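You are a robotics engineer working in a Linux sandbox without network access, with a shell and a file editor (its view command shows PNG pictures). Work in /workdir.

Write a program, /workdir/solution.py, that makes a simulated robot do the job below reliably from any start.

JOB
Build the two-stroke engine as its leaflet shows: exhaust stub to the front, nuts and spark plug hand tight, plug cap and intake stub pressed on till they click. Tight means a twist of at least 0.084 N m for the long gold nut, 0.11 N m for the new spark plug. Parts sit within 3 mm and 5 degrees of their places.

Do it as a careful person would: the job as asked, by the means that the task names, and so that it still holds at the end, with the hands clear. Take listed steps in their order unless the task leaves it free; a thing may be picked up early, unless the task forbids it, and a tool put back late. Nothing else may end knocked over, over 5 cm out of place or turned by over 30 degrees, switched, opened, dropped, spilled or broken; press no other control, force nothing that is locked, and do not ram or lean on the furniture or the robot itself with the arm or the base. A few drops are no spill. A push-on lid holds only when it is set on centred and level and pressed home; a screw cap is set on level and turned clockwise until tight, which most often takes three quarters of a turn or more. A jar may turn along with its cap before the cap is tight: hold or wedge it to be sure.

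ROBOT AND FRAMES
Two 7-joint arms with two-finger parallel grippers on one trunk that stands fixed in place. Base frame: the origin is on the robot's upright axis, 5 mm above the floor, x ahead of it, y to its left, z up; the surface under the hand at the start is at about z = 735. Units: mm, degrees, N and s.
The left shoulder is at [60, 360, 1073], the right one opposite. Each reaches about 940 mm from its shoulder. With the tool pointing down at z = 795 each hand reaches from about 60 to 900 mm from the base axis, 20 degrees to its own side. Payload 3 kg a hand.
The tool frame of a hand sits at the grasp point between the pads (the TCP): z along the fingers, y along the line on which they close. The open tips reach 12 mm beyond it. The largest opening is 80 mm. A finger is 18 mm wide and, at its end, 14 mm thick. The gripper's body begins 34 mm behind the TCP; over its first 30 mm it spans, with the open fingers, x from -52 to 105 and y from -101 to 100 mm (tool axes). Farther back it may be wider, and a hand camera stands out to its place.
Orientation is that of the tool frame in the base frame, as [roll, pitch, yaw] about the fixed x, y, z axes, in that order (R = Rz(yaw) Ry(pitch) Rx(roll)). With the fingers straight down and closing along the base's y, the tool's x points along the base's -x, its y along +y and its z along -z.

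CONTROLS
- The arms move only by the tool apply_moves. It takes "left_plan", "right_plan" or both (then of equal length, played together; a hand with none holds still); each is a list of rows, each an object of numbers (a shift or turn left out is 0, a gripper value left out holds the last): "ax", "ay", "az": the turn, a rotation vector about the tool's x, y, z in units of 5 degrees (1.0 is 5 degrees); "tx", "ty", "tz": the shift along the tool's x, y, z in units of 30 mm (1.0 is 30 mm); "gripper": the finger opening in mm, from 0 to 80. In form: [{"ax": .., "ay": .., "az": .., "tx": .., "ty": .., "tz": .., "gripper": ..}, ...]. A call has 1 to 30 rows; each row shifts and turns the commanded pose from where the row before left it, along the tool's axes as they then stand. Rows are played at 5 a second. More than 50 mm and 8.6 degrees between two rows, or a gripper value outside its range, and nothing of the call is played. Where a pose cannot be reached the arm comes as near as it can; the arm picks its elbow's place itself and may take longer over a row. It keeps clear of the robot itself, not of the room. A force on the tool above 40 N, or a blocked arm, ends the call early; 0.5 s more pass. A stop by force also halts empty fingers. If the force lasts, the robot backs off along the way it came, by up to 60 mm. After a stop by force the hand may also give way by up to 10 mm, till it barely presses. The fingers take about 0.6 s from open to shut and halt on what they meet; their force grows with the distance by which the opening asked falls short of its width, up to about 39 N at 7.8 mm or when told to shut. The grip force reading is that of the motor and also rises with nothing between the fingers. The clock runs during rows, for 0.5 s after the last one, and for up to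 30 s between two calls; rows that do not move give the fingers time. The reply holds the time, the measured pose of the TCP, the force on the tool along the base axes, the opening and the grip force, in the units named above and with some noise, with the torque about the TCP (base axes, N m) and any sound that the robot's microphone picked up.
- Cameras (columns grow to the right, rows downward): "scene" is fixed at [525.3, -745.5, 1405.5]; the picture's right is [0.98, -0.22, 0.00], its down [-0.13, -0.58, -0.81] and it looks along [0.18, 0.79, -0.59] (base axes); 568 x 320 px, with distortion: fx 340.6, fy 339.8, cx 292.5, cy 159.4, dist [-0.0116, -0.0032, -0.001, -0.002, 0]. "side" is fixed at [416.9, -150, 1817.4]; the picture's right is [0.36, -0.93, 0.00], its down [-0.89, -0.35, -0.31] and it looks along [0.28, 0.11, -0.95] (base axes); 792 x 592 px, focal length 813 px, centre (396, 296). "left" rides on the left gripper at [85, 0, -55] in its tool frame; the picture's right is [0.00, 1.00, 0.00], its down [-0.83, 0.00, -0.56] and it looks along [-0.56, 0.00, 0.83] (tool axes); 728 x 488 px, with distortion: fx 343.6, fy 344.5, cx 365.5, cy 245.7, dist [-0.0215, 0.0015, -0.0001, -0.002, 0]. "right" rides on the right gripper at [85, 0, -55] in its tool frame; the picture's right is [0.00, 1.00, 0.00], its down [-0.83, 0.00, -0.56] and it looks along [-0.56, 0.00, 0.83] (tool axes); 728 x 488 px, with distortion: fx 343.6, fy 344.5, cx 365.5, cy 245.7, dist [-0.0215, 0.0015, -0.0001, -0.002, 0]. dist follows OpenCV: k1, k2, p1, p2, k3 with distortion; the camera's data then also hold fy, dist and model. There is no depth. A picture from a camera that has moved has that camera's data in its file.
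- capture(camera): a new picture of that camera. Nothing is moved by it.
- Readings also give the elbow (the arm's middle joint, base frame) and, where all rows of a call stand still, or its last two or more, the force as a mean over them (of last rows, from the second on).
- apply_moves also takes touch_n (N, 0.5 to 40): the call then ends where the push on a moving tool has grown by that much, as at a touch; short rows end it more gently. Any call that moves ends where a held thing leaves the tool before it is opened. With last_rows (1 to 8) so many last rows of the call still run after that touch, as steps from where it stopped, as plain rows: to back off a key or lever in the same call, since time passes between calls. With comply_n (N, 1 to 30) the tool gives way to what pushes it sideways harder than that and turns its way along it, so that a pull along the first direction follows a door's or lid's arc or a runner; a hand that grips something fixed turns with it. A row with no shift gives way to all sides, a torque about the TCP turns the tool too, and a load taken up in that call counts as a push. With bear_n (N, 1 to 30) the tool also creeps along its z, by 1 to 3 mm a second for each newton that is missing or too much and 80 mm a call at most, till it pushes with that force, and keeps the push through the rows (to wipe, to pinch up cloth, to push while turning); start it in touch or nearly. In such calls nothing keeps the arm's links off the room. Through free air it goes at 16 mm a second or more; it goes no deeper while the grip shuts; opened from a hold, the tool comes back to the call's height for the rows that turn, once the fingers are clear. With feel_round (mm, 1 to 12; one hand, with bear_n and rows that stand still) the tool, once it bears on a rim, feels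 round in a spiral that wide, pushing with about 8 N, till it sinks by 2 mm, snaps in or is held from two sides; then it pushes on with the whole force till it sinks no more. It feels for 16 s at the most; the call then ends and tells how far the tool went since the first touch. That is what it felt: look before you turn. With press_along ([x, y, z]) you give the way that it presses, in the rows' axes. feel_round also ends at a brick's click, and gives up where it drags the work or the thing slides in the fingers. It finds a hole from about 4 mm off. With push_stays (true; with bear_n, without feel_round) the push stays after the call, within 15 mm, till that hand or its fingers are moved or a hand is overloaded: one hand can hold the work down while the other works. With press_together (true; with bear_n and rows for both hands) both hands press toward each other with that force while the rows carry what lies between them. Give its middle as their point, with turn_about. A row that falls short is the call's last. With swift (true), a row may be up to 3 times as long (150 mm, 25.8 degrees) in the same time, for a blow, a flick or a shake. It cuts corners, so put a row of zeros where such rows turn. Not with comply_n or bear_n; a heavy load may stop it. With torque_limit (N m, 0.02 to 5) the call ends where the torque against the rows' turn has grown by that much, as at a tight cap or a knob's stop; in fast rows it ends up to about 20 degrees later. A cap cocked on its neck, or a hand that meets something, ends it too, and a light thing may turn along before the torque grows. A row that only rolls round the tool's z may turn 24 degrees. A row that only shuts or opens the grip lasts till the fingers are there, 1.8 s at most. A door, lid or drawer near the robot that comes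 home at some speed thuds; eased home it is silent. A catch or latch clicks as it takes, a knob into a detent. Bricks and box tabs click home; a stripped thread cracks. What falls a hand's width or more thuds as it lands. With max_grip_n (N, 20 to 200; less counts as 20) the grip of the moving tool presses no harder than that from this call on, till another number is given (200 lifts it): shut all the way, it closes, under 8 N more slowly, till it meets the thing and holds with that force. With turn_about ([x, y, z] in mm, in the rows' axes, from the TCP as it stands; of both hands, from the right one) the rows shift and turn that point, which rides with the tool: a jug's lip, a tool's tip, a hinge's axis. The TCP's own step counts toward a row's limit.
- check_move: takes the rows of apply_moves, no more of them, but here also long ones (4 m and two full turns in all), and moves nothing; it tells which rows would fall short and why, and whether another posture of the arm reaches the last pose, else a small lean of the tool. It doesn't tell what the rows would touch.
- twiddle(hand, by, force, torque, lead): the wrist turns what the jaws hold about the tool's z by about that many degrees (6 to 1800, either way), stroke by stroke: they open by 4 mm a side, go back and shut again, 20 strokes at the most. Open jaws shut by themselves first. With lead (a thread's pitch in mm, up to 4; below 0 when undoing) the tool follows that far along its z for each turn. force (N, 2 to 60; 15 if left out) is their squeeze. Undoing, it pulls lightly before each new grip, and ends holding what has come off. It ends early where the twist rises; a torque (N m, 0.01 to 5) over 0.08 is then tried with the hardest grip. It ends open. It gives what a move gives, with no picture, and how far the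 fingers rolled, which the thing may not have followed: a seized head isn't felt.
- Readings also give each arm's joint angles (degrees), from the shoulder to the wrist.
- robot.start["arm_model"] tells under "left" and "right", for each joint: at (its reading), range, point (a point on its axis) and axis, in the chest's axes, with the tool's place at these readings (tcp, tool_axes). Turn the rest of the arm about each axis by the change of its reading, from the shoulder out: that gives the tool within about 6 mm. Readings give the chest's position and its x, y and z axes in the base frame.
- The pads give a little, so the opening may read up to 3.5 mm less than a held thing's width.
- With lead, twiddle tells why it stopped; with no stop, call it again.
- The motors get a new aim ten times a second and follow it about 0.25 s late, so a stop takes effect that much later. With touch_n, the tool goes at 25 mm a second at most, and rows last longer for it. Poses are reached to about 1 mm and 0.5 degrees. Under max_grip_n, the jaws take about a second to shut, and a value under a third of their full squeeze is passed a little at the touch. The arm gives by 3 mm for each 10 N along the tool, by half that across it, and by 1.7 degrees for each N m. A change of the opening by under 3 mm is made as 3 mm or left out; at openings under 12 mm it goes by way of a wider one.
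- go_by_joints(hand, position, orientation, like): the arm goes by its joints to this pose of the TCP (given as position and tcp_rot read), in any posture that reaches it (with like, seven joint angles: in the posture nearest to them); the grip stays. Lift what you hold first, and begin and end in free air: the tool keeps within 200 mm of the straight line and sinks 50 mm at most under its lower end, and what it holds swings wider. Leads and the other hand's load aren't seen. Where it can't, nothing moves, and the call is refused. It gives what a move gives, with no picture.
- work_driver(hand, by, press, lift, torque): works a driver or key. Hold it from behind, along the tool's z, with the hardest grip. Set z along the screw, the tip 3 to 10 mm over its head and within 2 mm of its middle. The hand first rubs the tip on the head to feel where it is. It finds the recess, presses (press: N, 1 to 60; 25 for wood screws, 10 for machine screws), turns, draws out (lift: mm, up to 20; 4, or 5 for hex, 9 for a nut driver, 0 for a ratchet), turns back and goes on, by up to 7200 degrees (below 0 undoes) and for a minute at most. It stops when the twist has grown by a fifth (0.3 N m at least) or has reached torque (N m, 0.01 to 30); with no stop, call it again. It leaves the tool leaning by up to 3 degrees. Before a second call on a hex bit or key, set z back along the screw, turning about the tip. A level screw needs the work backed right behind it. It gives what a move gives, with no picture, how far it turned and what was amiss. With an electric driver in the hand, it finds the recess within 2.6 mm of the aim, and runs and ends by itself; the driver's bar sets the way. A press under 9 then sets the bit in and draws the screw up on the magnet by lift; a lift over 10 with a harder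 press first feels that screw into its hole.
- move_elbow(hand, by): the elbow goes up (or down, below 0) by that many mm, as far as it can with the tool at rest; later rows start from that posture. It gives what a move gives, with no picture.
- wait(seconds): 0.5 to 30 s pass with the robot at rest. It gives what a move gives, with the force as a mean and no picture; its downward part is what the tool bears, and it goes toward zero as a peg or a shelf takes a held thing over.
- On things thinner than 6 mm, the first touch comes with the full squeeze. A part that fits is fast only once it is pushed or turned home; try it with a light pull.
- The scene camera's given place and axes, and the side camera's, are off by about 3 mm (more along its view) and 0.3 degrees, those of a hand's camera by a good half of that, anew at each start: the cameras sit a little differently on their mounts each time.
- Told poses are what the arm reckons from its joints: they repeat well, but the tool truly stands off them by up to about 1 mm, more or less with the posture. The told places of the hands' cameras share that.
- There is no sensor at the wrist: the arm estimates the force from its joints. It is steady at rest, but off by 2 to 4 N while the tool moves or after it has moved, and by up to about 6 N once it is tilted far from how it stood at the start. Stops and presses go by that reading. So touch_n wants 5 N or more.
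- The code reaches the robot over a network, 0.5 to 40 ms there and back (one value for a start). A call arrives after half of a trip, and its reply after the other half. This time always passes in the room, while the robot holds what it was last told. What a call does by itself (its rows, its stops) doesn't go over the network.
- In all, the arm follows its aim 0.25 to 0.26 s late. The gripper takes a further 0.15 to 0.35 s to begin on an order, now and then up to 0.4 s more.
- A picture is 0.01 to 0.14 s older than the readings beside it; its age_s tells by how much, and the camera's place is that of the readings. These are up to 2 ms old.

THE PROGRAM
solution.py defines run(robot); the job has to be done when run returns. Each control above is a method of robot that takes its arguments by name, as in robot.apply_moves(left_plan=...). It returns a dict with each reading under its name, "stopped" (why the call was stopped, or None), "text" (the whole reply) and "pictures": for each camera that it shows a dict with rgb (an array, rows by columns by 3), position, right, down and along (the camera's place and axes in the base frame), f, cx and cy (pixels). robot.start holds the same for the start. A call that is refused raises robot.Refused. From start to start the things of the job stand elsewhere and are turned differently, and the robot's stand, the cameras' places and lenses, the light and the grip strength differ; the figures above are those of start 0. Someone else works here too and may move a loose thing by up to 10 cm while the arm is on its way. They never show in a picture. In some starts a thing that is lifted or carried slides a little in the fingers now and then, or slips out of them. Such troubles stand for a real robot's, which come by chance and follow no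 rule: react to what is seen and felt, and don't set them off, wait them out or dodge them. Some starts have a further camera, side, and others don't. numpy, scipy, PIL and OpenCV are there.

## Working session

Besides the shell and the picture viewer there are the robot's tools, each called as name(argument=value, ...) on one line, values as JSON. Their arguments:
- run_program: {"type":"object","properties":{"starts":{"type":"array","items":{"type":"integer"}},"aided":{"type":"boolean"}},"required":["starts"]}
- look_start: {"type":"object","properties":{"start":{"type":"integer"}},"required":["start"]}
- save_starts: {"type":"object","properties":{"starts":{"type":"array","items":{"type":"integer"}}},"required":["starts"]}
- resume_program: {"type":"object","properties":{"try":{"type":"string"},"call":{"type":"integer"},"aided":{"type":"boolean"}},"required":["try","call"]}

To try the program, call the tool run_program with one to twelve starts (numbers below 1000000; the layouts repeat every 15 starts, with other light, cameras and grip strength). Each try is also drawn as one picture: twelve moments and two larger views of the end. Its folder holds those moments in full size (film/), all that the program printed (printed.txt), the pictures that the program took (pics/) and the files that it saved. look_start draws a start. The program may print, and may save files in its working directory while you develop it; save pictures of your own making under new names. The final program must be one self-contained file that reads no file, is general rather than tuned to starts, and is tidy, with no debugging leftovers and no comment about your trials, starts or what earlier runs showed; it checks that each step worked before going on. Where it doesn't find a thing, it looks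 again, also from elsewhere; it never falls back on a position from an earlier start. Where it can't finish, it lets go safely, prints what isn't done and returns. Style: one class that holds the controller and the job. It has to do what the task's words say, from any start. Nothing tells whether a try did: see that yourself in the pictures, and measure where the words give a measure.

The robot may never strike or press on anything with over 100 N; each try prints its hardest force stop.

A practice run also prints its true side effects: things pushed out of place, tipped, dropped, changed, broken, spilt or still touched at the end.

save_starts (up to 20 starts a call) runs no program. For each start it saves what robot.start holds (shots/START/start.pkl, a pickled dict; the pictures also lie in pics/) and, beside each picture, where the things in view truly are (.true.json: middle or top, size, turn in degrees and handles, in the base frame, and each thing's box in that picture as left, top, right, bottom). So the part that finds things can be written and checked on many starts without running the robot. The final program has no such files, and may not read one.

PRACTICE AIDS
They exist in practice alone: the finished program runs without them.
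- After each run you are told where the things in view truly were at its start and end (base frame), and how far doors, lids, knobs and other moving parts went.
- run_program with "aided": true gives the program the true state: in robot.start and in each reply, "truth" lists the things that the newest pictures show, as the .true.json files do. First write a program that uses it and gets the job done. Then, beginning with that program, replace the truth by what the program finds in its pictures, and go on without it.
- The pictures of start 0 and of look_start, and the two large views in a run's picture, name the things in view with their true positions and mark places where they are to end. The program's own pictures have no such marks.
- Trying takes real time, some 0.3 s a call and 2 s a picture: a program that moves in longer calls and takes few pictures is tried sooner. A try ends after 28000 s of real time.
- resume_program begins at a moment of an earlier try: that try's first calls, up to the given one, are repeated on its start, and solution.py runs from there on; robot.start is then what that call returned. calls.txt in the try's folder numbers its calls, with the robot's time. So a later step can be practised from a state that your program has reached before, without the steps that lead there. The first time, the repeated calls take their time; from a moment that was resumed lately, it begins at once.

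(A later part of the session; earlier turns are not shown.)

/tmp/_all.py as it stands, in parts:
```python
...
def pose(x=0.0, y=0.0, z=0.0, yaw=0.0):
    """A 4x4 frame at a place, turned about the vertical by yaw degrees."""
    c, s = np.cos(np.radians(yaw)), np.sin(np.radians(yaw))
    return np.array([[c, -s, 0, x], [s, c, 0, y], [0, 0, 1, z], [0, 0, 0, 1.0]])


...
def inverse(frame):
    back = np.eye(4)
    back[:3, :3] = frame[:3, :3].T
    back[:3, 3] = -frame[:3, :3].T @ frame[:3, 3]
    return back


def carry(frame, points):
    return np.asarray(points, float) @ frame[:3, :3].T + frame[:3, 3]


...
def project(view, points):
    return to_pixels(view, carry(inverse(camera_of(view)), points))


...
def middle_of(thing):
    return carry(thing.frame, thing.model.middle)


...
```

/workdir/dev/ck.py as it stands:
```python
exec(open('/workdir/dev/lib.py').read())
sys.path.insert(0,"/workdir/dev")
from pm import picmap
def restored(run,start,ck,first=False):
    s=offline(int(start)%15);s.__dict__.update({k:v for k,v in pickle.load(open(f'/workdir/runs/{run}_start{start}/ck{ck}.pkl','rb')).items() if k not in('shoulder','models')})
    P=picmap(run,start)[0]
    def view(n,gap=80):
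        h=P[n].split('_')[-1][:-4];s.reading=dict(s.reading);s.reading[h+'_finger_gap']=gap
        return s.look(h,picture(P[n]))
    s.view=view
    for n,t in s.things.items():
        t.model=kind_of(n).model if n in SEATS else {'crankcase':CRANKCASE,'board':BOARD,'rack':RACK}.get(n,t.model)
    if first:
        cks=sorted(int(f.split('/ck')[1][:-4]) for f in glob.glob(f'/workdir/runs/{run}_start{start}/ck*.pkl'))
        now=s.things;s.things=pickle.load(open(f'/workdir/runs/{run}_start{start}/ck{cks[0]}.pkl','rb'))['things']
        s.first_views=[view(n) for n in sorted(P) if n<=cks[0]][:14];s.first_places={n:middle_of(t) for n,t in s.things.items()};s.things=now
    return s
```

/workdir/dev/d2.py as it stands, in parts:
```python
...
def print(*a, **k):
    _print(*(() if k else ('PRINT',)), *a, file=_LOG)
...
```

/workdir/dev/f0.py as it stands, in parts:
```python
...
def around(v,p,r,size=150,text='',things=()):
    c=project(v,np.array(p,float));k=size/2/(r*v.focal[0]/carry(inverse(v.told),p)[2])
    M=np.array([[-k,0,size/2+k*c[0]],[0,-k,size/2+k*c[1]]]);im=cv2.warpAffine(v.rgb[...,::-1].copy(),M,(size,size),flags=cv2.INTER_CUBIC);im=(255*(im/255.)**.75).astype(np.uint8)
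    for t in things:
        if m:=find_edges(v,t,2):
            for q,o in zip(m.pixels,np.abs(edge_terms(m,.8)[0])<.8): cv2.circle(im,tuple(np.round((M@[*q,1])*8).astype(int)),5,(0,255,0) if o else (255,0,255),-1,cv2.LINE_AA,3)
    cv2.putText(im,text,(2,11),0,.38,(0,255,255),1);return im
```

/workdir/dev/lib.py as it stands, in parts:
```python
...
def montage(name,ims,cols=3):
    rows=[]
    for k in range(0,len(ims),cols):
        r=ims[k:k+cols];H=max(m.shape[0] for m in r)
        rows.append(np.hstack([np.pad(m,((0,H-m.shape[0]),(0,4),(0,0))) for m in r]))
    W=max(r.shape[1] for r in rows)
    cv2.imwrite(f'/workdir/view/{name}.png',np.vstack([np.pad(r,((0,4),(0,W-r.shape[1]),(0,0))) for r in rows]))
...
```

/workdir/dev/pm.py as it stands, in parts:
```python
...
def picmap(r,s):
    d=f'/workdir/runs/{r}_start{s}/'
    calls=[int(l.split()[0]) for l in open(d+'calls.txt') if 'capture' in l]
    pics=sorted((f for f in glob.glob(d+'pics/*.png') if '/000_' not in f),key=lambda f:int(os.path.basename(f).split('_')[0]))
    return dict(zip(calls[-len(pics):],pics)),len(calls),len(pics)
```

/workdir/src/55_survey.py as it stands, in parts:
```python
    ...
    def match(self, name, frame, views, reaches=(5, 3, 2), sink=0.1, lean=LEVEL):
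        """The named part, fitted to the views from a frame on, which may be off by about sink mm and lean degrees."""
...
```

```bash
cd /workdir; cat src/00_head.py; export OMP_NUM_THREADS=1; cat > /tmp/a.py <<'E'
exec(open('/workdir/dev/f0.py').read())
s=restored('037','214',109)
P=picmap('037','214')[0]
print({k:v.split('/')[-1] for k,v in P.items()})
ims=[]
for c in sorted(P):
    if c>109: break
    v=s.view(c)
    for p in ([804,-398,748],):
        q=project(v,np.array(p,float)); z=carry(inverse(v.told),p)[2]
        if z>0 and 0<q[0]<728 and 0<q[1]<488: ims.append(around(v,p,70,200,f'{c} z{z:.0f}'))
for c in sorted(P):
    if c>175: break
    v=s.view(c);p=[878,452,750]
    q=project(v,np.array(p,float)); z=carry(inverse(v.told),p)[2]
    if 0<z<300 and 0<q[0]<728 and 0<q[1]<488: ims.append(around(v,p,50,200,f'{c} z{z:.0f}',[s.things['dowel 2']]))
montage('a',ims,6)
E
python3 /tmp/a.py
```

```text
"""Builds the two-stroke engine from its leaflet with two arms and their hand cameras."""

import re
from contextlib import suppress
from functools import lru_cache, partial
from itertools import product
from types import SimpleNamespace as Record

import cv2
import numpy as np
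from numpy.linalg import norm
from scipy.ndimage import map_coordinates, maximum_filter1d
from scipy.spatial import ConvexHull, KDTree
from scipy.spatial.transform import Rotation

EDGE_FLOOR = 2.5        # weakest edge that counts, in grey levels a pixel
PIXEL_NOISE = 0.5
SURE = 0.7              # the share of its edges that has to show for a thing to count as found at a glance
FOUND = 0.55            # the share that will do at a closer look
PRESENT = 0.45          # the share that will do where the thing is known to have been
LIKELY = 0.35           # the share that makes a place worth a closer look
LEVEL, ASLANT = 0.02, 6.0   # the degrees by which a fit may tip a part that rests level, or that leans on something
SNUG, HAND_TIGHT = 0.14, 0.2    # twists in N m; the job asks for 0.084 on the nuts and 0.11 on the plug
CLICKS = {"click", "snap"}
HANDS = ("left", "right")
SIDE = {"left": 1.0, "right": -1.0}

{5: '006_left.png', 8: '010_left.png', 11: '014_left.png', 14: '017_left.png', 17: '021_left.png', 20: '024_left.png', 23: '028_left.png', 28: '034_right.png', 31: '038_right.png', 34: '041_right.png', 37: '045_right.png', 42: '051_right.png', 45: '054_right.png', 48: '058_right.png', 51: '062_right.png', 54: '066_right.png', 57: '070_right.png', 61: '075_right.png', 65: '080_right.png', 69: '085_right.png', 73: '090_right.png', 77: '094_right.png', 85: '104_left.png', 89: '108_left.png', 95: '115_left.png', 99: '120_left.png', 105: '127_right.png', 109: '132_right.png', 113: '137_right.png', 116: '140_right.png', 118: '142_right.png', 122: '146_right.png', 127: '152_right.png', 137: '162_right.png', 143: '169_right.png', 146: '172_right.png', 148: '174_right.png', 150: '176_right.png', 162: '189_left.png', 164: '192_left.png', 169: '198_left.png', 173: '202_left.png',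 178: '208_left.png', 182: '212_left.png', 187: '217_left.png', 189: '219_left.png', 194: '225_left.png', 197: '228_left.png', 204: '235_left.png', 206: '237_left.png', 210: '242_left.png', 214: '246_left.png', 222: '255_left.png'}
```

View /workdir/view/a.png

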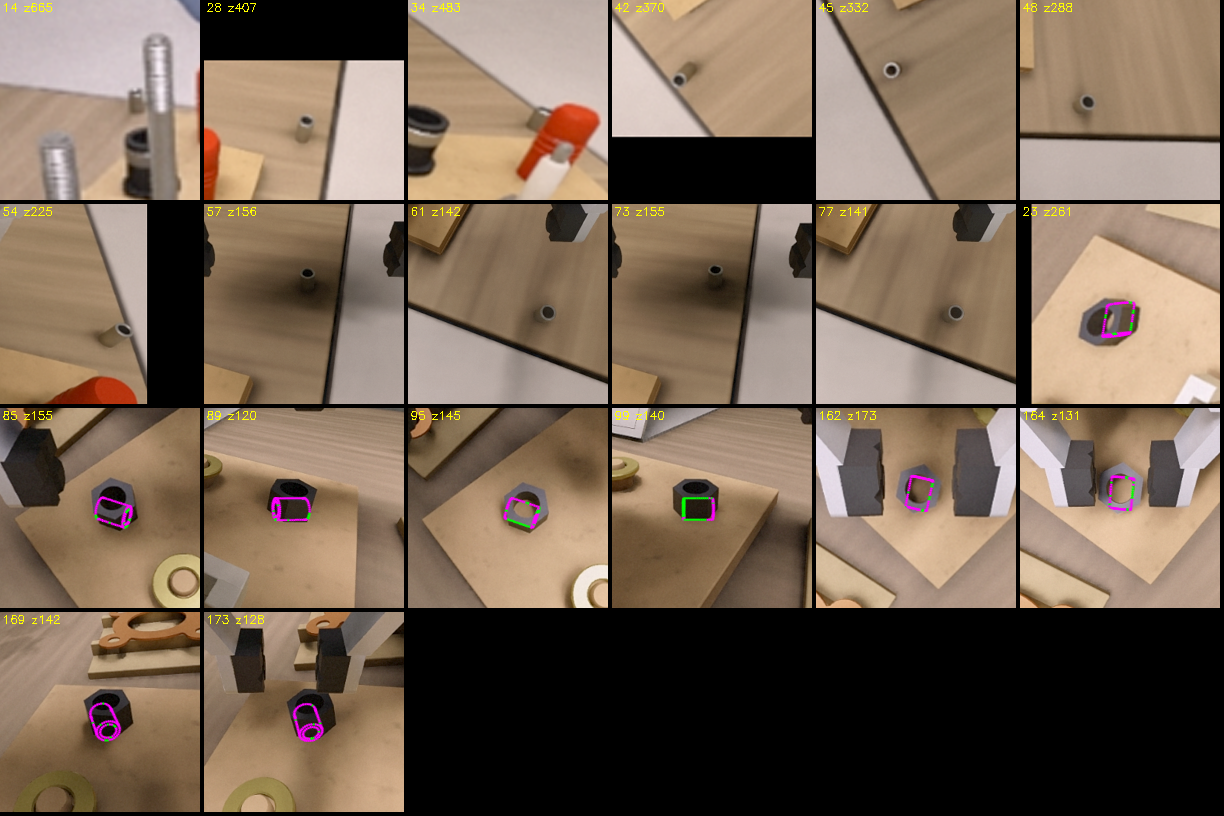

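```bash
cd /workdir; cat src/30_vision.py; grep -n "DOWEL\|BOARD\|FIXTURES\|HOLDERS" -A1 src/20_parts.py src/40_kinds.py | cut -c1-200
```

```text
# ------------------------------------------------------------------ vision

FLOORS = ("bench", "crankcase", "board", "rack")    # the things with a wide, plain top on which a part may land


def make_view(picture, mount):
    """A picture with its camera. The told place is corrected by the camera's mount and by the arm's own error."""
    told = np.eye(4)
    u, _, vt = np.linalg.svd(np.array([picture["right"], picture["down"], picture["along"]], float).T)
    told[:3, :3], told[:3, 3] = u @ vt, picture["position"]
    rgb = np.asarray(picture["rgb"], np.uint8)
    return Record(rgb=rgb, smooth=cv2.GaussianBlur(rgb.astype(np.float32), (0, 0), 0.6), told=told, mount=mount,
                  sway=guess(None, np.eye(4), [0.35, 0.35, 0.35, 0.04, 0.04, 0.04]),
                  focal=np.array([picture["f"], picture.get("fy", picture["f"])], float),
                  centre=np.array([picture["cx"], picture["cy"]], float) - 0.5,
                  dist=np.array(picture.get("dist", np.zeros(5)), float), blockers=[])


def camera_of(view):
    return view.told @ view.mount.frame @ view.sway.frame


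def to_pixels(view, seen):
    """Pixels of points that are given in the camera's frame."""
    depth = np.maximum(seen[..., 2], 1.0)
    x, y = np.clip(seen[..., 0] / depth, -1.8, 1.8), np.clip(seen[..., 1] / depth, -1.8, 1.8)
    k1, k2, p1, p2, k3 = view.dist
    r2 = x * x + y * y
    radial = 1 + r2 * (k1 + r2 * (k2 + r2 * k3))
    bent = np.stack([x * radial + 2 * p1 * x * y + p2 * (r2 + 2 * x * x),
                     y * radial + p1 * (r2 + 2 * y * y) + 2 * p2 * x * y], -1)
    return bent * view.focal + view.centre


def project(view, points):
    return to_pixels(view, carry(inverse(camera_of(view)), points))


def in_picture(view, pixels, border=3):
    rows, columns = view.rgb.shape[:2]
    return ((pixels > border) & (pixels < np.array([columns, rows]) - 1 - border)).all(-1)


def sample(image, pixels):
    pixels = pixels.astype(np.float32)
    return cv2.remap(image, pixels[..., 0], pixels[..., 1], cv2.INTER_LINEAR, borderMode=cv2.BORDER_REPLICATE)


def blocked(view, points, but=()):
    """Which points lie behind the fingers or behind a thing that stood there when the picture was taken."""
    hidden = np.zeros(len(points), bool)
    eye = camera_of(view)[:3, 3]
    rays = unit(points - eye)
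    for name, model, frame in view.blockers:
        if name in but:
            continue
        towards = carry(frame, model.middle) - eye
        near = towards @ towards - (rays @ towards) ** 2 < (model.radius + 1) ** 2
        if near.any():
            back = inverse(frame)
            hidden[near] |= hidden_by(model.solids, carry(back, points[near]), carry(back, eye),
                                      0.6 if name == "fingers" else -0.4)
    return hidden


def frame_in(view, thing):
    """Where a thing was in the room for a view; a held thing's frame is kept relative to the tool."""
    return view.tool @ thing.frame if thing.held else thing.frame


def visible_edges(view, thing):
    """The thing's edge points that show in a view, with their pixels and the picture's edge normals."""
    frame = frame_in(view, thing)
    to_camera = inverse(camera_of(view)) @ frame
    eye = inverse(to_camera)[:3, 3]
    points, tangents = edges_from(thing.model, eye)
    pixels = to_pixels(view, carry(to_camera, points))
    keep = in_picture(view, pixels) & (np.abs((unit(points - eye) * tangents).sum(1)) < 0.97)
    keep[keep] = ~hidden_by(thing.model.solids, points[keep], eye)
    keep[keep] = ~blocked(view, carry(frame, points[keep]), but=thing.names)
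    points, pixels = points[keep], pixels[keep]
    along = unit(to_pixels(view, carry(to_camera, points + 0.05 * tangents[keep])) - pixels)
    return points, pixels, np.c_[-along[:, 1], along[:, 0]]


def find_edges(view, thing, reach):
    """For each visible edge point, the three strongest picture edges within reach pixels across it."""
    points, pixels, normals = visible_edges(view, thing)
    if len(points) < 6:
        return None
    steps = np.arange(-reach - 1.5, reach + 1.6, 0.5)
    across = pixels[:, None] + steps[:, None] * normals[:, None]
    along = np.c_[normals[:, 1], -normals[:, 0]][:, None]
    lanes = np.sqrt([sample(view.smooth, across + k * along) + 30 for k in (-1.0, 0.0, 1.0)])
    slope = 24 * np.sqrt(((lanes[:, :, 2:] - lanes[:, :, :-2]).mean(0) ** 2).mean(2))
    askew = 12 * np.sqrt(((lanes[2] - lanes[0]) ** 2).mean(2))[:, 2:-2]
    before, middle, after = slope[:, :-2], slope[:, 1:-1], slope[:, 2:]
    peaks = np.where((middle > before) & (middle >= after) & (middle > np.maximum(EDGE_FLOOR, 1.7 * askew)), middle, 0)
    peaks[peaks < 0.35 * maximum_filter1d(peaks, 11, axis=1)] = 0
    exact = steps[2:-2] + 0.25 * (after - before) / np.maximum(2 * middle - before - after, 1e-6)
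    best = np.argsort(-peaks, 1)[:, :3]
    strength = np.take_along_axis(peaks, best, 1)
    offsets = np.where(strength > 0, np.take_along_axis(exact, best, 1), 1e3)
    return Record(view=view, thing=thing, points=points, pixels=pixels, normals=normals,
                  offsets=offsets, trust=strength / (strength + 2 * EDGE_FLOOR))


def edge_terms(match, scale):
    """Misses in pixels, their weights, and their derivatives by the thing's pose and by the camera's mount."""
    to_camera = inverse(camera_of(match.view)) @ frame_in(match.view, match.thing)
    seen = carry(to_camera, match.points)
    moved = ((to_pixels(match.view, seen) - match.pixels) * match.normals).sum(1)
    misses = match.offsets - moved[:, None]
    weights = match.trust / (1 + (misses / scale) ** 2) ** 2
    rows, choice = np.arange(len(seen)), weights.argmax(1)
    pull = match.normals * match.view.focal / seen[:, 2:]
    pull = np.c_[pull, -(pull * seen[:, :2]).sum(1) / seen[:, 2]]
    local = pull @ to_camera[:3, :3]
    return (misses[rows, choice], weights[rows, choice],
            np.c_[local, np.radians(np.cross(match.points, local))],
            -np.c_[pull, np.radians(np.cross(seen, pull))])


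def fit(things, views, reaches=(6, 3, 2), mounts=()):
    """Slide the things (and the given camera mounts) till their edges lie on the pictures' edges.

    Each is drawn toward its `expected` frame within its `slack` (mm and degrees, along its `axes`).
    Sets each thing's `score`: the share of its visible edges that was found.
    """
    unknowns = list(things) + list(mounts)
    column = {id(item): 6 * i for i, item in enumerate(unknowns)}
    matches = []
    for reach in reaches:
        matches = [m for view in views for thing in things if (m := find_edges(view, thing, reach))]
        for scale in np.geomspace(reach * 0.8, max(0.8, reach * 0.3), 5):
            normal, right = np.zeros((6 * len(unknowns),) * 2), np.zeros(6 * len(unknowns))
            for match in matches:
                misses, weights, by_thing, by_mount = edge_terms(match, scale)
                slots = column[id(match.thing)] + np.arange(6)
                for mount in (match.view.mount, match.view.sway):
                    if id(mount) in column:
                        slots = np.r_[slots, column[id(mount)] + np.arange(6)]
                        by_thing = np.c_[by_thing, by_mount]
                weighted = by_thing.T * weights / PIXEL_NOISE ** 2
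                normal[np.ix_(slots, slots)] += weighted @ by_thing
                right[slots] += weighted @ misses
            for item in unknowns:
                slots = column[id(item)] + np.arange(6)
                off = inverse(item.axes) @ inverse(item.expected) @ item.frame @ item.axes
                turn, lever = item.axes[:3, :3].T, np.radians(np.cross(item.axes[:3, 3], np.eye(3)))
                change = np.block([[turn, turn @ lever], [0 * turn, turn]]) / item.slack[:, None]
                normal[np.ix_(slots, slots)] += change.T @ change
                right[slots] -= change.T @ (np.r_[off[:3, 3], rotvec(off)] / item.slack)
            steps = np.linalg.solve(normal, right).reshape(-1, 6)
            for item, step in zip(unknowns, steps):
                item.frame = item.frame @ twist(step[:3], step[3:])
    for thing in things:
        found = [np.clip(2 - np.abs(edge_terms(m, 0.8)[0]) / 0.8, 0, 1) for m in matches if m.thing is thing]
        thing.seen = sum(map(len, found))
        thing.score = np.concatenate(found).mean() if found else 0.0


def colour_of(view, frame, radius, name):
    """The logarithms of the colour on a circle, a flat ring's thickness over a frame; NaN if that is hidden."""
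    rim = outline(hole(AXIS, radius, 0), radius / 6)[0]
    points = carry(frame, np.c_[rim, np.full(len(rim), 2.2)])
    points = points[in_picture(view, project(view, points)) & ~blocked(view, points, [name])]
    if len(points) < 6:
        return np.full(3, np.nan)
    return np.log(np.median(sample(view.smooth, project(view, points)[None])[0], 0) + 8)


def odd_pixels(view, name):
    """How much each pixel stands out from the open surface that it lies on; NaN where other known things show."""
    surfaces = np.zeros(view.rgb.shape[:2], np.uint8)
    blocks = [(carry(frame, points), FLOORS.index(other) if i == 0 and other in FLOORS else None)
              for other, model, frame in view.blockers if other != name for i, points in enumerate(model.skins)]
    for points, floor in sorted(blocks, key=lambda block: block[0][:, 2].max()):
        for value, some in [(255, points)] + [(floor, points[points[:, 2] > points[:, 2].max() - 1])] * bool(floor):
            cv2.fillConvexPoly(surfaces, cv2.convexHull(np.round(project(view, some)).astype(np.int32)), value)
    surfaces[cv2.morphologyEx(surfaces, cv2.MORPH_GRADIENT, np.ones((5, 5))) > 0] = 255
    colours, odd = np.log(view.smooth + 12), np.full(surfaces.shape, np.nan)
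    for surface in (surfaces == value for value in np.unique(surfaces[surfaces < 255])):
        usual = overall = np.median(colours[surface], 0)
        for size in (121, 61, 61):
            change = colours - usual
            change = np.abs(change.mean(2)) / 0.45 + np.ptp(change, axis=2) / 0.2
            weights = surface / (1 + change ** 2)
            usual = ((cv2.blur(colours * weights[..., None], (size, size)) + 1e-4 * overall)
                     / (cv2.blur(weights, (size, size)) + 1e-4)[..., None])
        odd[surface] = np.clip(change[surface] - 0.5, 0, 1)
    return odd


def oddness_in(views, name):
    """A function that tells for points, from 0 to 1, how much the named part or something unknown shows at them."""
    maps = [np.pad(odd_pixels(view, name), 1, constant_values=np.nan) for view in views]

    def oddness(points):
        pixels = [np.clip(project(view, points) + 1.5, 0, np.array(odd.shape[::-1]) - 1).astype(int)
                  for view, odd in zip(views, maps)]
        values = np.array([odd[at[..., 1], at[..., 0]] for odd, at in zip(maps, pixels)])
        return (np.nansum(values, 0) + 0.06) / (np.isfinite(values).sum(0) + 0.4)

    return oddness


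def guess(model, frame, slack, names=(), held=False, axes=None):
    """A thing, or a camera mount, that is thought to be at a frame, give or take the slack."""
    return Record(model=model, frame=frame, expected=frame, slack=np.array(slack, float), names=names, held=held,
                  axes=np.eye(4) if axes is None else axes, score=0.0, seen=0)


def resting(model, frame, slack, names=()):
    """A guess whose slack runs along the room's axes, about the thing's middle."""
    return guess(model, frame, slack, names, axes=inverse(frame) @ twist(carry(frame, model.middle)))


def merit_of(thing):
    return thing.score * thing.seen / (thing.seen + 30)


def evidence_for(thing):
    return (thing.score - 0.45) * thing.seen


def middle_of(thing):
    return carry(thing.frame, thing.model.middle)


def rescored(thing, oddness):
    """Favours a fit that stands out from what is round it, and one that rests level."""
    inside = carry(thing.frame, thing.model.skin)
    around = inside + unit((inside - middle_of(thing)) * [1, 1, 0]) * (6 + 0.4 * thing.model.radius)
    thing.score += 0.5 * min(oddness(inside).mean() - 0.7 * oddness(around).mean(), 0.55) - 0.13 - thing.slack[3] / 100
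    return thing


def best_apart(things, count):
    """So many of the best fits, each at a place of its own."""
    best = []
    for thing in sorted(things, key=merit_of, reverse=True):
        if all(norm(middle_of(thing) - middle_of(other)) > thing.model.radius / 2 for other in best):
            best.append(thing)
    return best[:count]


def best_views(views, thing, count):
    """The views that show a thing from nearest by and most from above."""
    middle, ranked = carry(thing.frame, thing.model.middle), []
    for view in views:
        ray = view.told[:3, 3] - middle
        before = middle + unit(ray) * (thing.model.radius + 3)
        if in_picture(view, project(view, middle), 12) and not blocked(view, before[None], thing.names)[0]:
            ranked.append((norm(ray) / (0.5 + unit(ray)[2]), view))
    return [view for _, view in sorted(ranked, key=lambda entry: entry[0])[:count]]


def edge_field(views, grid, height):
    """The views' edges on a level grid, as mean vectors of their doubled direction."""
    total, count = np.zeros(grid.shape, np.float32), np.full(grid.shape[:2] + (1,), 0.5, np.float32)
    rough = np.dstack([cv2.resize(grid, None, fx=0.125, fy=0.125), np.full(np.array(grid.shape[:2]) // 8, height)])
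    for view in views:
        pixels = project(view, rough)
        shown = in_picture(view, pixels) & (unit(view.told[:3, 3] - rough)[..., 2] > 0.45)
        shown[shown] = ~blocked(view, rough[shown])
        if not shown.any():
            continue
        pixels = cv2.resize(pixels.astype(np.float32), None, fx=8, fy=8)
        shown = cv2.resize(shown.astype(np.float32), None, fx=8, fy=8)[..., None]
        flat = cv2.GaussianBlur(np.sqrt(sample(view.rgb, pixels) + np.float32(30)), (0, 0), 0.7)
        gx, gy = cv2.Scharr(flat, -1, 1, 0, scale=0.43), cv2.Scharr(flat, -1, 0, 1, scale=0.43)
        xx, yy, xy = (cv2.transform(product, np.ones((1, 3))) for product in (gx * gx, gy * gy, gx * gy))
        floor = 2 * EDGE_FLOOR ** 2 + 0.3 * cv2.blur(xx + yy, (5, 5))
        total += np.dstack([xx - yy, 2 * xy]) * (shown / (xx + yy + floor)[..., None])
        count += shown
    return total / count


def sightings(model, frames, views, centre, half, cell, most):
    """The likeliest poses of a shape within half mm of a centre: one of the frames, shifted level."""
    xs, ys = (middle + cell * np.arange(-8 * int(reach / cell / 8 + 2), 8 * int(reach / cell / 8 + 2))
              for middle, reach in zip(centre, np.add(half, model.radius)))
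    grid = np.dstack(np.meshgrid(xs, ys))
    fields, size = {}, int((model.radius + norm(model.middle)) / cell) + 2
    best, which = np.zeros(grid.shape[:2], np.float32), np.zeros(grid.shape[:2], int)
    for index, frame in enumerate(frames):
        eye = carry(inverse(frame), frame[:3, 3] + 3000 * UP)
        points, tangents = edges_from(model, eye)
        tangents = tangents @ frame[:3, :3].T
        keep = (np.abs(tangents[:, 2]) < 0.8) & ~hidden_by(model.solids, points, eye)
        levels = np.round(carry(frame, points)[:, 2] / 3)
        keep &= (levels[:, None] == levels[keep]).mean(1) > 0.07
        points, levels, (tx, ty) = carry(frame, points[keep]), levels[keep], unit(tangents[keep, :2]).T
        facing = (ty - 1j * tx) ** 2
        lengthwise = (facing * facing.sum().conjugate()).real > 0
        cells, scores = np.round(points[:, 1::-1] / cell).astype(int) + size, []
        for group in (lengthwise == value for value in np.unique(lengthwise)):
            scores.append(np.zeros(grid.shape[:2], np.float32))
            for level in np.unique(levels[group]):
                if level not in fields:
                    fields[level] = cv2.split(edge_field(views, grid, points[levels == level, 2].mean()))
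                chosen = group & (levels == level)
                for field, weights in zip(fields[level], (facing.real, facing.imag)):
                    kernel = np.zeros((2 * size + 1,) * 2, np.float32)
                    np.add.at(kernel, tuple(cells[chosen].T), weights[chosen] / group.sum())
                    scores[-1] += cv2.filter2D(field, -1, kernel, borderType=cv2.BORDER_CONSTANT)
        score = np.sqrt(np.maximum(scores[0], 0) * np.maximum(scores[-1], 0))
        which[score > best] = index
        best = np.maximum(best, score)
    peaks = (best == cv2.dilate(best, np.ones((7, 7)))) & (best > 0.1) & (np.abs(grid - centre) <= half).all(2)
    order = np.argsort(-best[peaks])[:most]
    return [(score, shifted(frames[index], (*place, 0)))
            for score, index, place in zip(best[peaks][order], which[peaks][order], grid[peaks][order])]


src/20_parts.py:7:PLAIN_STUDS, DOWEL_STUDS = STUDS[:2], STUDS[2:]
src/20_parts.py-8-POCKET = (82.0, 0.0)
--
src/20_parts.py:23:    + [hole(stud, 6.1, DECK) for stud in DOWEL_STUDS]
src/20_parts.py-24-    + [prism(stud, 3.15, DECK, STUD_TOP - 18, "s") for stud in STUDS]
--
src/20_parts.py:28:BOARD = shape([prism(rect(104.8, 119.8), 0, 0, 14, "t"),
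src/20_parts.py-29-               prism(rect(26, 22, -68, 85.2), 0, 14, 29.7, "t"), hole(rect(14.3, 12, -68, 85.2), 0, 29.7),
--
src/20_parts.py:44:                 + [hole(stud, dowel_hole, 2) for stud in DOWEL_STUDS], 2)
src/20_parts.py-45-
--
src/20_parts.py:48:DOWEL = shape([prism(AXIS, 5.4, 0.35, 14.65, "tbs"), hole(AXIS, 3.8, 14.8), hole(AXIS, 3.8, 0.2)], 1)
src/20_parts.py-49-FIN = rect(30.5, 28.6), 14.1
--
src/40_kinds.py:77:DOWEL_GRIPS = (grips(10.5, (0, 15), 11, pitches=(*LEANS[:15], 62, -62), rolls=(0, 12, -12), spare=10)
src/40_kinds.py-78-               + end_grips(15, 5.3))
--
src/40_kinds.py:93:    "dowel": kind("dowel", DOWEL, DOWEL_GRIPS, ROUND,
src/40_kinds.py-94-                  "crankcase", DECK - 4.5, STUD_TOP, 95, [(0, 90, 0)], two_ended=True),
--
src/40_kinds.py:119:SEATS = {**{f"dowel {i + 1}": stud for i, stud in enumerate(DOWEL_STUDS)},
src/40_kinds.py-120-         "green": AXIS, "barrel": AXIS, "copper": AXIS, "head": AXIS,
--
src/40_kinds.py:125:HOLDERS = {"green": ("rack", (0, -55, 15.6)), "copper": ("rack", (0, 55, 15.6)),
src/40_kinds.py-126-           **{f"washer {i + 1}": ("board", (x, -40, 23)) for i, x in enumerate(PEGS)},
--
src/40_kinds.py:132:FIXTURES = {"leaflet": (LEAFLET, twist((0, 0, 5.5), (60, 0, 0)), (0, 210, 0), (24, 12, 6, 3)),
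src/40_kinds.py:133:            "board": (BOARD, np.eye(4), (280, 30, 0), (6, 3, 2)),
src/40_kinds.py-134-            "rack": (RACK, np.eye(4), (-330, 0, 0), (6, 3, 2))}
```

```bash
cd /workdir; export OMP_NUM_THREADS=1; cat > /tmp/a.py <<'E'
exec(open('/workdir/dev/f0.py').read())
s=restored('037','214',109)
print(s.bench)
del s.things['dowel 2']
ims=[]
for cs in ((57,61),(73,77),(28,42,45,48,54)):
    V=[s.view(c) for c in cs]
    t=s.match('dowel 2',pose(830,-401,s.bench),V,(8,5,3,2))
    print(cs,t.frame[:3,3],t.score,t.seen)
    t2=s.match('dowel 2',pose(830,-401,s.bench),V,(8,5,3,2),sink=2)
    print(cs,t2.frame[:3,3],t2.score,t2.seen)
    ims+=[around(v,middle_of(t),20,240,f'{c}',[t]) for c,v in zip(cs,V)]
montage('a',ims,5)
E
python3 /tmp/a.py
```

```text
740.4365367734259
(57, 61) [ 829.35 -400.6   740.37] 0.6089280831247457 209
(57, 61) [ 830.28 -400.05  740.09] 0.6553328237537662 209
(73, 77) [ 829.47 -400.6   740.56] 0.6381524967024662 209
(73, 77) [ 829.13 -400.62  741.22] 0.6338785980193052 209
(28, 42, 45, 48, 54) [ 834.85 -404.    740.44] 0.04616988934172676 288
(28, 42, 45, 48, 54) [ 833.74 -402.27  741.86] 0.04930810532326868 288
```

View /workdir/view/a.png

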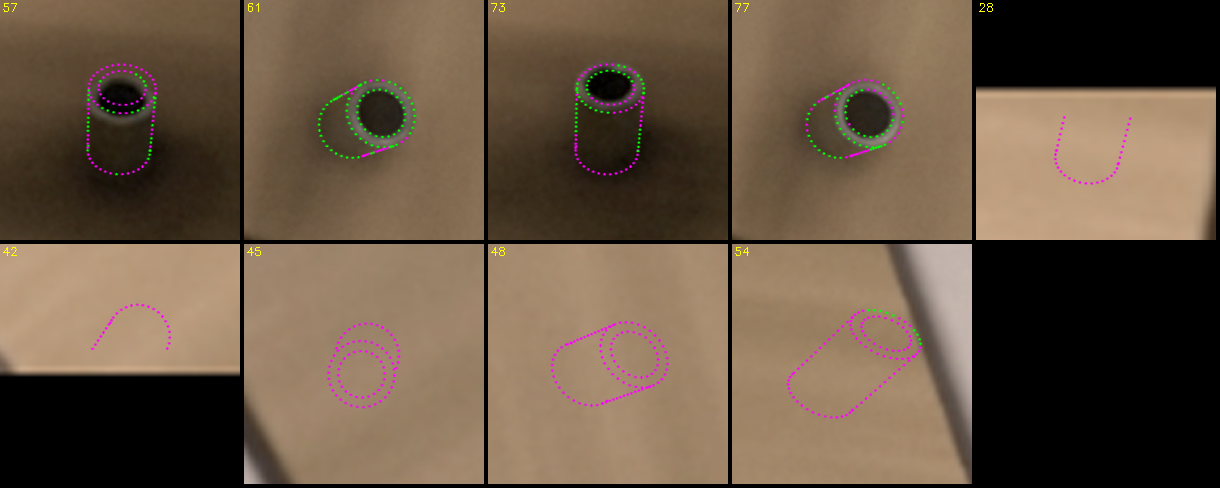

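```bash
cd /workdir; sed -n 20,60p src/20_parts.py; cat src/40_kinds.py
```

```text
     prism(AXIS, 12, DECK, DECK + 12, ""),
     hole(AXIS, 19.55, DECK),
     hole(rect(13.8, 11.8, *POCKET), 0, INTAKE)]
    + [hole(stud, 6.1, DECK) for stud in DOWEL_STUDS]
    + [prism(stud, 3.15, DECK, STUD_TOP - 18, "s") for stud in STUDS]
    + [prism(stud, 3.45, STUD_TOP - 18, STUD_TOP - 1.5, "s") for stud in STUDS]
    + [prism((x, y), 5.5, 7.8, 12, "") for x in (-74, 124) for y in (-51, 51)], 3)

BOARD = shape([prism(rect(104.8, 119.8), 0, 0, 14, "t"),
               prism(rect(26, 22, -68, 85.2), 0, 14, 29.7, "t"), hole(rect(14.3, 12, -68, 85.2), 0, 29.7),
               hole((25, 20), 11.9, 14.5), prism((72, 75), 4.5, 14, 22, "")]
              + [prism((x, y), 3, 14, top, "") for x in PEGS for y, top in ((-92, 19), (-40, 28))], 4)
RACK = shape([prism(rect(50, 100), 0, 0, 5.6, "t")] + [prism(rect(2.5, 100, x), 0, 6, 15.6, "") for x in (-25, 25)]
             + [hole((0, y), 20.85, 17.6) for y in (-55, 55)], 4)
LEAFLET = shape([hole(rect(210, 155, 0, 155), 0, 0)]
                + [prism(rect(210, 5, 0, y), 0, -3, 0, "") for y in range(5, 310, 10)], 6)
TOWER = shape([prism(rect(45, 45), 0, DECK, STUD_TOP + 8), prism(AXIS, 11, DECK, 254)], 20)    # the built engine
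BEHIND_CRANKCASE = shape([prism(rect(330, 90, 0, 340), 0, 0, 280, "")], 20)     # kept clear till the leaflet is found


def gasket_shape(dowel_hole):
    return shape([prism(AXIS, 32, 0, 2, "t"), hole(AXIS, 20.85, 2)]
                 + [prism(stud, 10.5, 0, 2, "t") for stud in STUDS]
                 + [hole(stud, 4.3, 2) for stud in PLAIN_STUDS]
                 + [hole(stud, dowel_hole, 2) for stud in DOWEL_STUDS], 2)


BASE_GASKET, HEAD_GASKET = gasket_shape(6.1), gasket_shape(4.3)
DOWEL = shape([prism(AXIS, 5.4, 0.35, 14.65, "tbs"), hole(AXIS, 3.8, 14.8), hole(AXIS, 3.8, 0.2)], 1)
FIN = rect(30.5, 28.6), 14.1
BARREL = shape([prism(*FIN, 0.3, 61.3, "t"), prism(AXIS, 27.9, 0, 62, "tb"), prism(rect(15, 8, 0, -53), 0, 11, 41, "")]
               + [prism(stud, 9.4, 0, 62, "tb") for stud in STUDS]
               + [prism(0.75 * np.array(stud), 7, 0, 62, "") for stud in STUDS]
               + [hole(place, radius, z) for z in (0, 62)
                  for place, radius in zip([AXIS, *STUDS], (20.4, 4.27, 4.27, 6.07, 6.07))], 2)
BARREL = with_edges(BARREL, twist((0, -61.6, 26), (90, 0, 0)), 1,
                    [hole(AXIS, 16.6, 0), hole(AXIS, 16.6, -4.7), hole(AXIS, 9, 0)])       # the exhaust stub
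BARREL = with_edges(BARREL, np.eye(4), 8, [hole(*FIN, low + thick) for low in (0.3, *np.linspace(12.2, 58.9, 6))
                                           for thick in (0, 2.4)])
HEAD = shape([prism(rect(31.4, 30.4), 12.5, 0, 9.5, "t"), prism(AXIS, 13.5, 9, 25.7, "t"), hole(AXIS, 7.45, 25.5)]
             + [prism(stud, 8.8, 9, 26.1, "t") for stud in STUDS] + [hole(stud, 4.27, 26.1) for stud in STUDS]
# ------------------------------------------------------------------- steps

ROUND = 15              # the step in which the turns of a round part are tried
LEANS = (0, 12, -12, 24, -24, 35, -35, 45, -45, 54, -54, 70, -70, 90, -90, 112, -112, 135, -135, 158, -158, 180)


def grip_at(width, zone, spot, opening, play=0.0, pitch=0.0, roll=0.0, offset=(0.0, 0.0, 0.0), risk=0):
    """A way to hold a part that is so wide along a zone of points: tool poses in the part's frame.

    The pads take it at a spot, leaning by a pitch about their closing line; the spot could as well be turned by up to
    play degrees. A hand that is rolled or off centre as it closes (taking) pushes a light part into line (frame).
    A grip with a risk is only good for moving the part to a better place.
    """
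    lean = twist(turn=(0, pitch, 0)) @ twist((-offset[0], 0, -PAD - offset[2]))
    return Record(width=width, zone=zone, spot=spot, opening=opening, play=play, frame=spot @ DOWN @ lean,
                  taking=spot @ DOWN @ twist(turn=(roll, 0, 0)) @ lean @ pose(y=-offset[1]),
                  plain=pitch == roll == 0, risk=risk, cost=(min(abs(pitch), 54) / 18) ** 2 + (roll / 7) ** 2 + risk)


def grips(width, zone, height, spots=((0, 0, 0),), pitches=LEANS, rolls=(0,), spare=12.0, play=90.0, risk=0):
    """The usual grips at a height and at spots (x, y, yaw), where a part is so wide between the heights of a zone."""
    return [grip_at(width, np.linspace((x, y, zone[0]), (x, y, zone[1]), 21), pose(x, y, height, yaw), width + spare,
                    play, pitch, roll, risk=risk) for pitch in pitches for roll in rolls for x, y, yaw in spots]


def end_grips(length, radius, yaws=(0,), out=0.0, pitches=(0, 20, -20)):
    """Grips of a lying part by its two ends, out mm from its axis."""
    zone = np.linspace((-radius, 0, 0), (radius, 0, 0), 21)
    sides = [pose(yaw=yaw) @ pose(out, 0, length / 2) for yaw in yaws]
    return [grip_at(length, carry(side, zone), side @ pose(yaw=90) @ twist(turn=(90, 0, 0)) @ pose(yaw=flip),
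                    length + 10, 4.0, pitch) for side in sides for flip in (0, 180) for pitch in pitches]


def wall_spots(radius):
    """The spots for grips that have one finger in a part's bore."""
    return [(radius * x, radius * y, 90 * x * x + flip)
            for flip in (0, 180) for x, y in ((1, 0), (-1, 0), (0, 1), (0, -1))]


def bite_of(zone):
    """How well the pads cover a grip's zone that is given in the tool's frame; 1 is ample."""
    length = norm(zone[..., -1, :] - zone[..., 0, :], axis=-1).max()
    inside = np.minimum(PAD_HALF - np.abs(zone[..., 0]), np.minimum(TIP - zone[..., 2], zone[..., 2] + 5))
    return (inside > min(1.5, length / 5)).mean(-1) * length / min(length, 10)


def kind(label, model, holds, period, base, seat, mouth, drop, tumbles=(), two_ended=False, squeeze=200,
         lead=None, thread=0.0, pressed=False, face=None, gaps=(-4, 3)):
    """A kind of part. It looks the same every period degrees, and if two-ended also upside down.

    Its foot belongs at the height seat on its base, and meets its guide at the height mouth. It may be let go
    up to drop mm above the seat, and screws on from there by thread mm. tumbles are the turns in which it can lie
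    when it has fallen over. A flat ring shows its colour at the radius face. As it gives or turns in a grip, the
    fingers' opening may differ from the grip's width by gaps.
    """
    likes = turns(period)
    if two_ended:
        flip = twist(model.middle) @ twist(turn=(180, 0, 0)) @ pose(yaw=90 * (period == 180)) @ twist(-model.middle)
        likes = np.concatenate([likes, flip @ likes])
    spins = {60: (15, 30, 45), 180: (90,), 360: (90, 180, 270)}.get(period, ())
    twins = [pose(yaw=spin) for spin in (0, *spins)]        # the turns that a picture hardly tells apart
    twins += [twin @ twist(2 * model.middle * UP, UPSIDE_DOWN) for twin in twins if model is BARREL]
    rests = []
    for fallen in (twist(turn=turn) for turn in [(0, 0, 0), *tumbles]):
        yaws = turns(6)[:1 if period == ROUND else period // 6] if abs(fallen[2, 2]) > 0.9 else turns(12)
        fallen = grounded(model, fallen) if fallen[2, 2] < 1 else fallen
        rests.append(yaws[:15 if two_ended and period < 180 else None] @ fallen)
    return Record(label=label, model=model, grips=holds, period=period, likes=likes, base=base, seat=seat, mouth=mouth,
                  drop=drop, rests=rests, squeeze=squeeze, lead=lead, thread=thread, pressed=pressed, face=face,
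                  slides_down=two_ended and not lead, seat_turns=turns(ROUND if lead else period),
                  gaps=gaps, twins=twins, half_turns=likes[np.abs(likes[:, 0, 0]) > 0.99])


UPSIDE_DOWN = (180, 0, 0)
GASKET_GRIPS = (grips(64, (0.5, 2.5), 4.5, [(0, 0, 0), (0, 0, 90)], LEANS[:7], play=4)
                + grips(13, (0.5, 2.5), 4.5, wall_spots(25.5)[::2], LEANS[:7], play=4, risk=4))
DOWEL_GRIPS = (grips(10.5, (0, 15), 11, pitches=(*LEANS[:15], 62, -62), rolls=(0, 12, -12), spare=10)
               + end_grips(15, 5.3))
WASHER_GRIPS = grips(16.5, (0.5, 2.5), 5, pitches=LEANS[:11])
WASHER_GRIPS += [grip_at(16.5, WASHER_GRIPS[0].zone, pose(z=5), 28.5, 90, pitch, 0, (-5 * np.sign(pitch), 0, 0))
                 for pitch in (12, -12, 20, -20)]       # with the pads' lower corners
BARREL_GRIPS = (grips(26.5, (45, 61), 57, wall_spots(32.7), LEANS[:5], play=1)
                + grips(26.5, (1, 17), 5, wall_spots(32.7), (150, -150), play=1)
                + end_grips(61.5, 10, (0, 90, 180, 270), 29))
NUT_GRIPS = (grips(13, (0, 18), 12, [(0, 0, 30)], LEANS[:11]) + grips(14.5, (0, 18), 12, pitches=LEANS[7:15])
             + end_grips(18, 6.5))
PLUG_GRIPS = (grips(11.2, (28, 55), 42, [(0, 0, 0), (0, 0, 30)], (*LEANS[:17], 62, -62), spare=16)
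              + end_grips(65, 3))
REED_GRIPS = (grips(36, (24.7, 33), 31, play=8) + grips(42, (24.7, 33), 31, [(0, 0, 90)], play=8)
              + grips(50, (24.7, 33), 31, [(0, 0, 51.4), (0, 0, -51.4)], LEANS[:7], play=10, risk=8)
              + grips(25.6, (6, 20), 12, [(0, 0, 90)], (128, -128, 140, -140, 150, -150, 180)))
KINDS = {
    "dowel": kind("dowel", DOWEL, DOWEL_GRIPS, ROUND,
                  "crankcase", DECK - 4.5, STUD_TOP, 95, [(0, 90, 0)], two_ended=True),
    "green": kind("green base gasket", BASE_GASKET, GASKET_GRIPS, 180,
                  "crankcase", DECK - 0.8, STUD_TOP, 95, two_ended=True, squeeze=20, face=26.5),
    "barrel": kind("cylinder barrel", BARREL, BARREL_GRIPS, 360,
                   "crankcase", DECK + 2, STUD_TOP, 9, [(0, 90, 0), (0, -90, 0), (-90, 0, 0), UPSIDE_DOWN]),
    "copper": kind("copper head gasket", HEAD_GASKET, GASKET_GRIPS, 180,
                   "crankcase", DECK + 63.3, STUD_TOP, 32, two_ended=True, squeeze=20, face=26.5),
    "head": kind("head", HEAD, grips(34, (10, 25.5), 20, [(0, 0, 90)], LEANS[:7], spare=10, play=1), 180,
                 "crankcase", DECK + 64.5, STUD_TOP, 8),
    "washer": kind("washer", WASHER, WASHER_GRIPS, ROUND,
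                   "crankcase", DECK + 91.1, STUD_TOP, 8, [(0, 90, 0)], two_ended=True, face=6.4),
    "nut": kind("long gold nut", NUT, NUT_GRIPS, 60,
                "crankcase", DECK + 100.3, STUD_TOP, 0, [(0, 90, 0)], two_ended=True, lead=1.0, thread=6.2),
    "plug": kind("spark plug", PLUG, PLUG_GRIPS, 60,
                 "head", 19, 25.7, 0, [(0, 90, 0), (0, 97, 0)], lead=1.25, thread=5.1),
    "cap": kind("plug cap", CAP, grips(20.6, (8, 42), 30) + end_grips(45.5, 8), ROUND,
                "plug", 37, 66, 0, [(0, 90, 0), UPSIDE_DOWN], pressed=True),
    "reed": kind("reed valve", REED, REED_GRIPS, 180,
                 "crankcase", INTAKE - 24, INTAKE, 8, [(56.5, 0, 0), (0, 71.5, 0), (82, 0, 0), UPSIDE_DOWN],
                 gaps=(-16, 9)),
    "stub": kind("intake stub", STUB, grips(26.2, (11, 37), 27), ROUND,
                 "reed", 28.2, 34, 0, [(0, 97, 0), UPSIDE_DOWN], pressed=True, gaps=(-15.5, 3)),
}

# The parts in the leaflet's order, each with its place on its base.
SEATS = {**{f"dowel {i + 1}": stud for i, stud in enumerate(DOWEL_STUDS)},
         "green": AXIS, "barrel": AXIS, "copper": AXIS, "head": AXIS,
         **{f"{name} {i + 1}": stud for name in ("washer", "nut") for i, stud in enumerate(STUDS)},
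         "plug": AXIS, "cap": AXIS, "reed": POCKET, "stub": AXIS}

# The pegs, holes and rails that the kit's holders have for the parts.
HOLDERS = {"green": ("rack", (0, -55, 15.6)), "copper": ("rack", (0, 55, 15.6)),
           **{f"washer {i + 1}": ("board", (x, -40, 23)) for i, x in enumerate(PEGS)},
           **{f"nut {i + 1}": ("board", (x, -92, 14)) for i, x in enumerate(PEGS)},
           "plug": ("board", (25, 20, 6.5)), "cap": ("board", (72, 75, 14)),
           "stub": ("board", (0, 85, 8.7)), "reed": ("board", (-68, 85.2, 5))}

# How each fixture leans, on which side of the crankcase it is sought, and how far its edges are followed.
FIXTURES = {"leaflet": (LEAFLET, twist((0, 0, 5.5), (60, 0, 0)), (0, 210, 0), (24, 12, 6, 3)),
            "board": (BOARD, np.eye(4), (280, 30, 0), (6, 3, 2)),
            "rack": (RACK, np.eye(4), (-330, 0, 0), (6, 3, 2))}


def kind_of(name):
    return KINDS[name.split()[0]]
```

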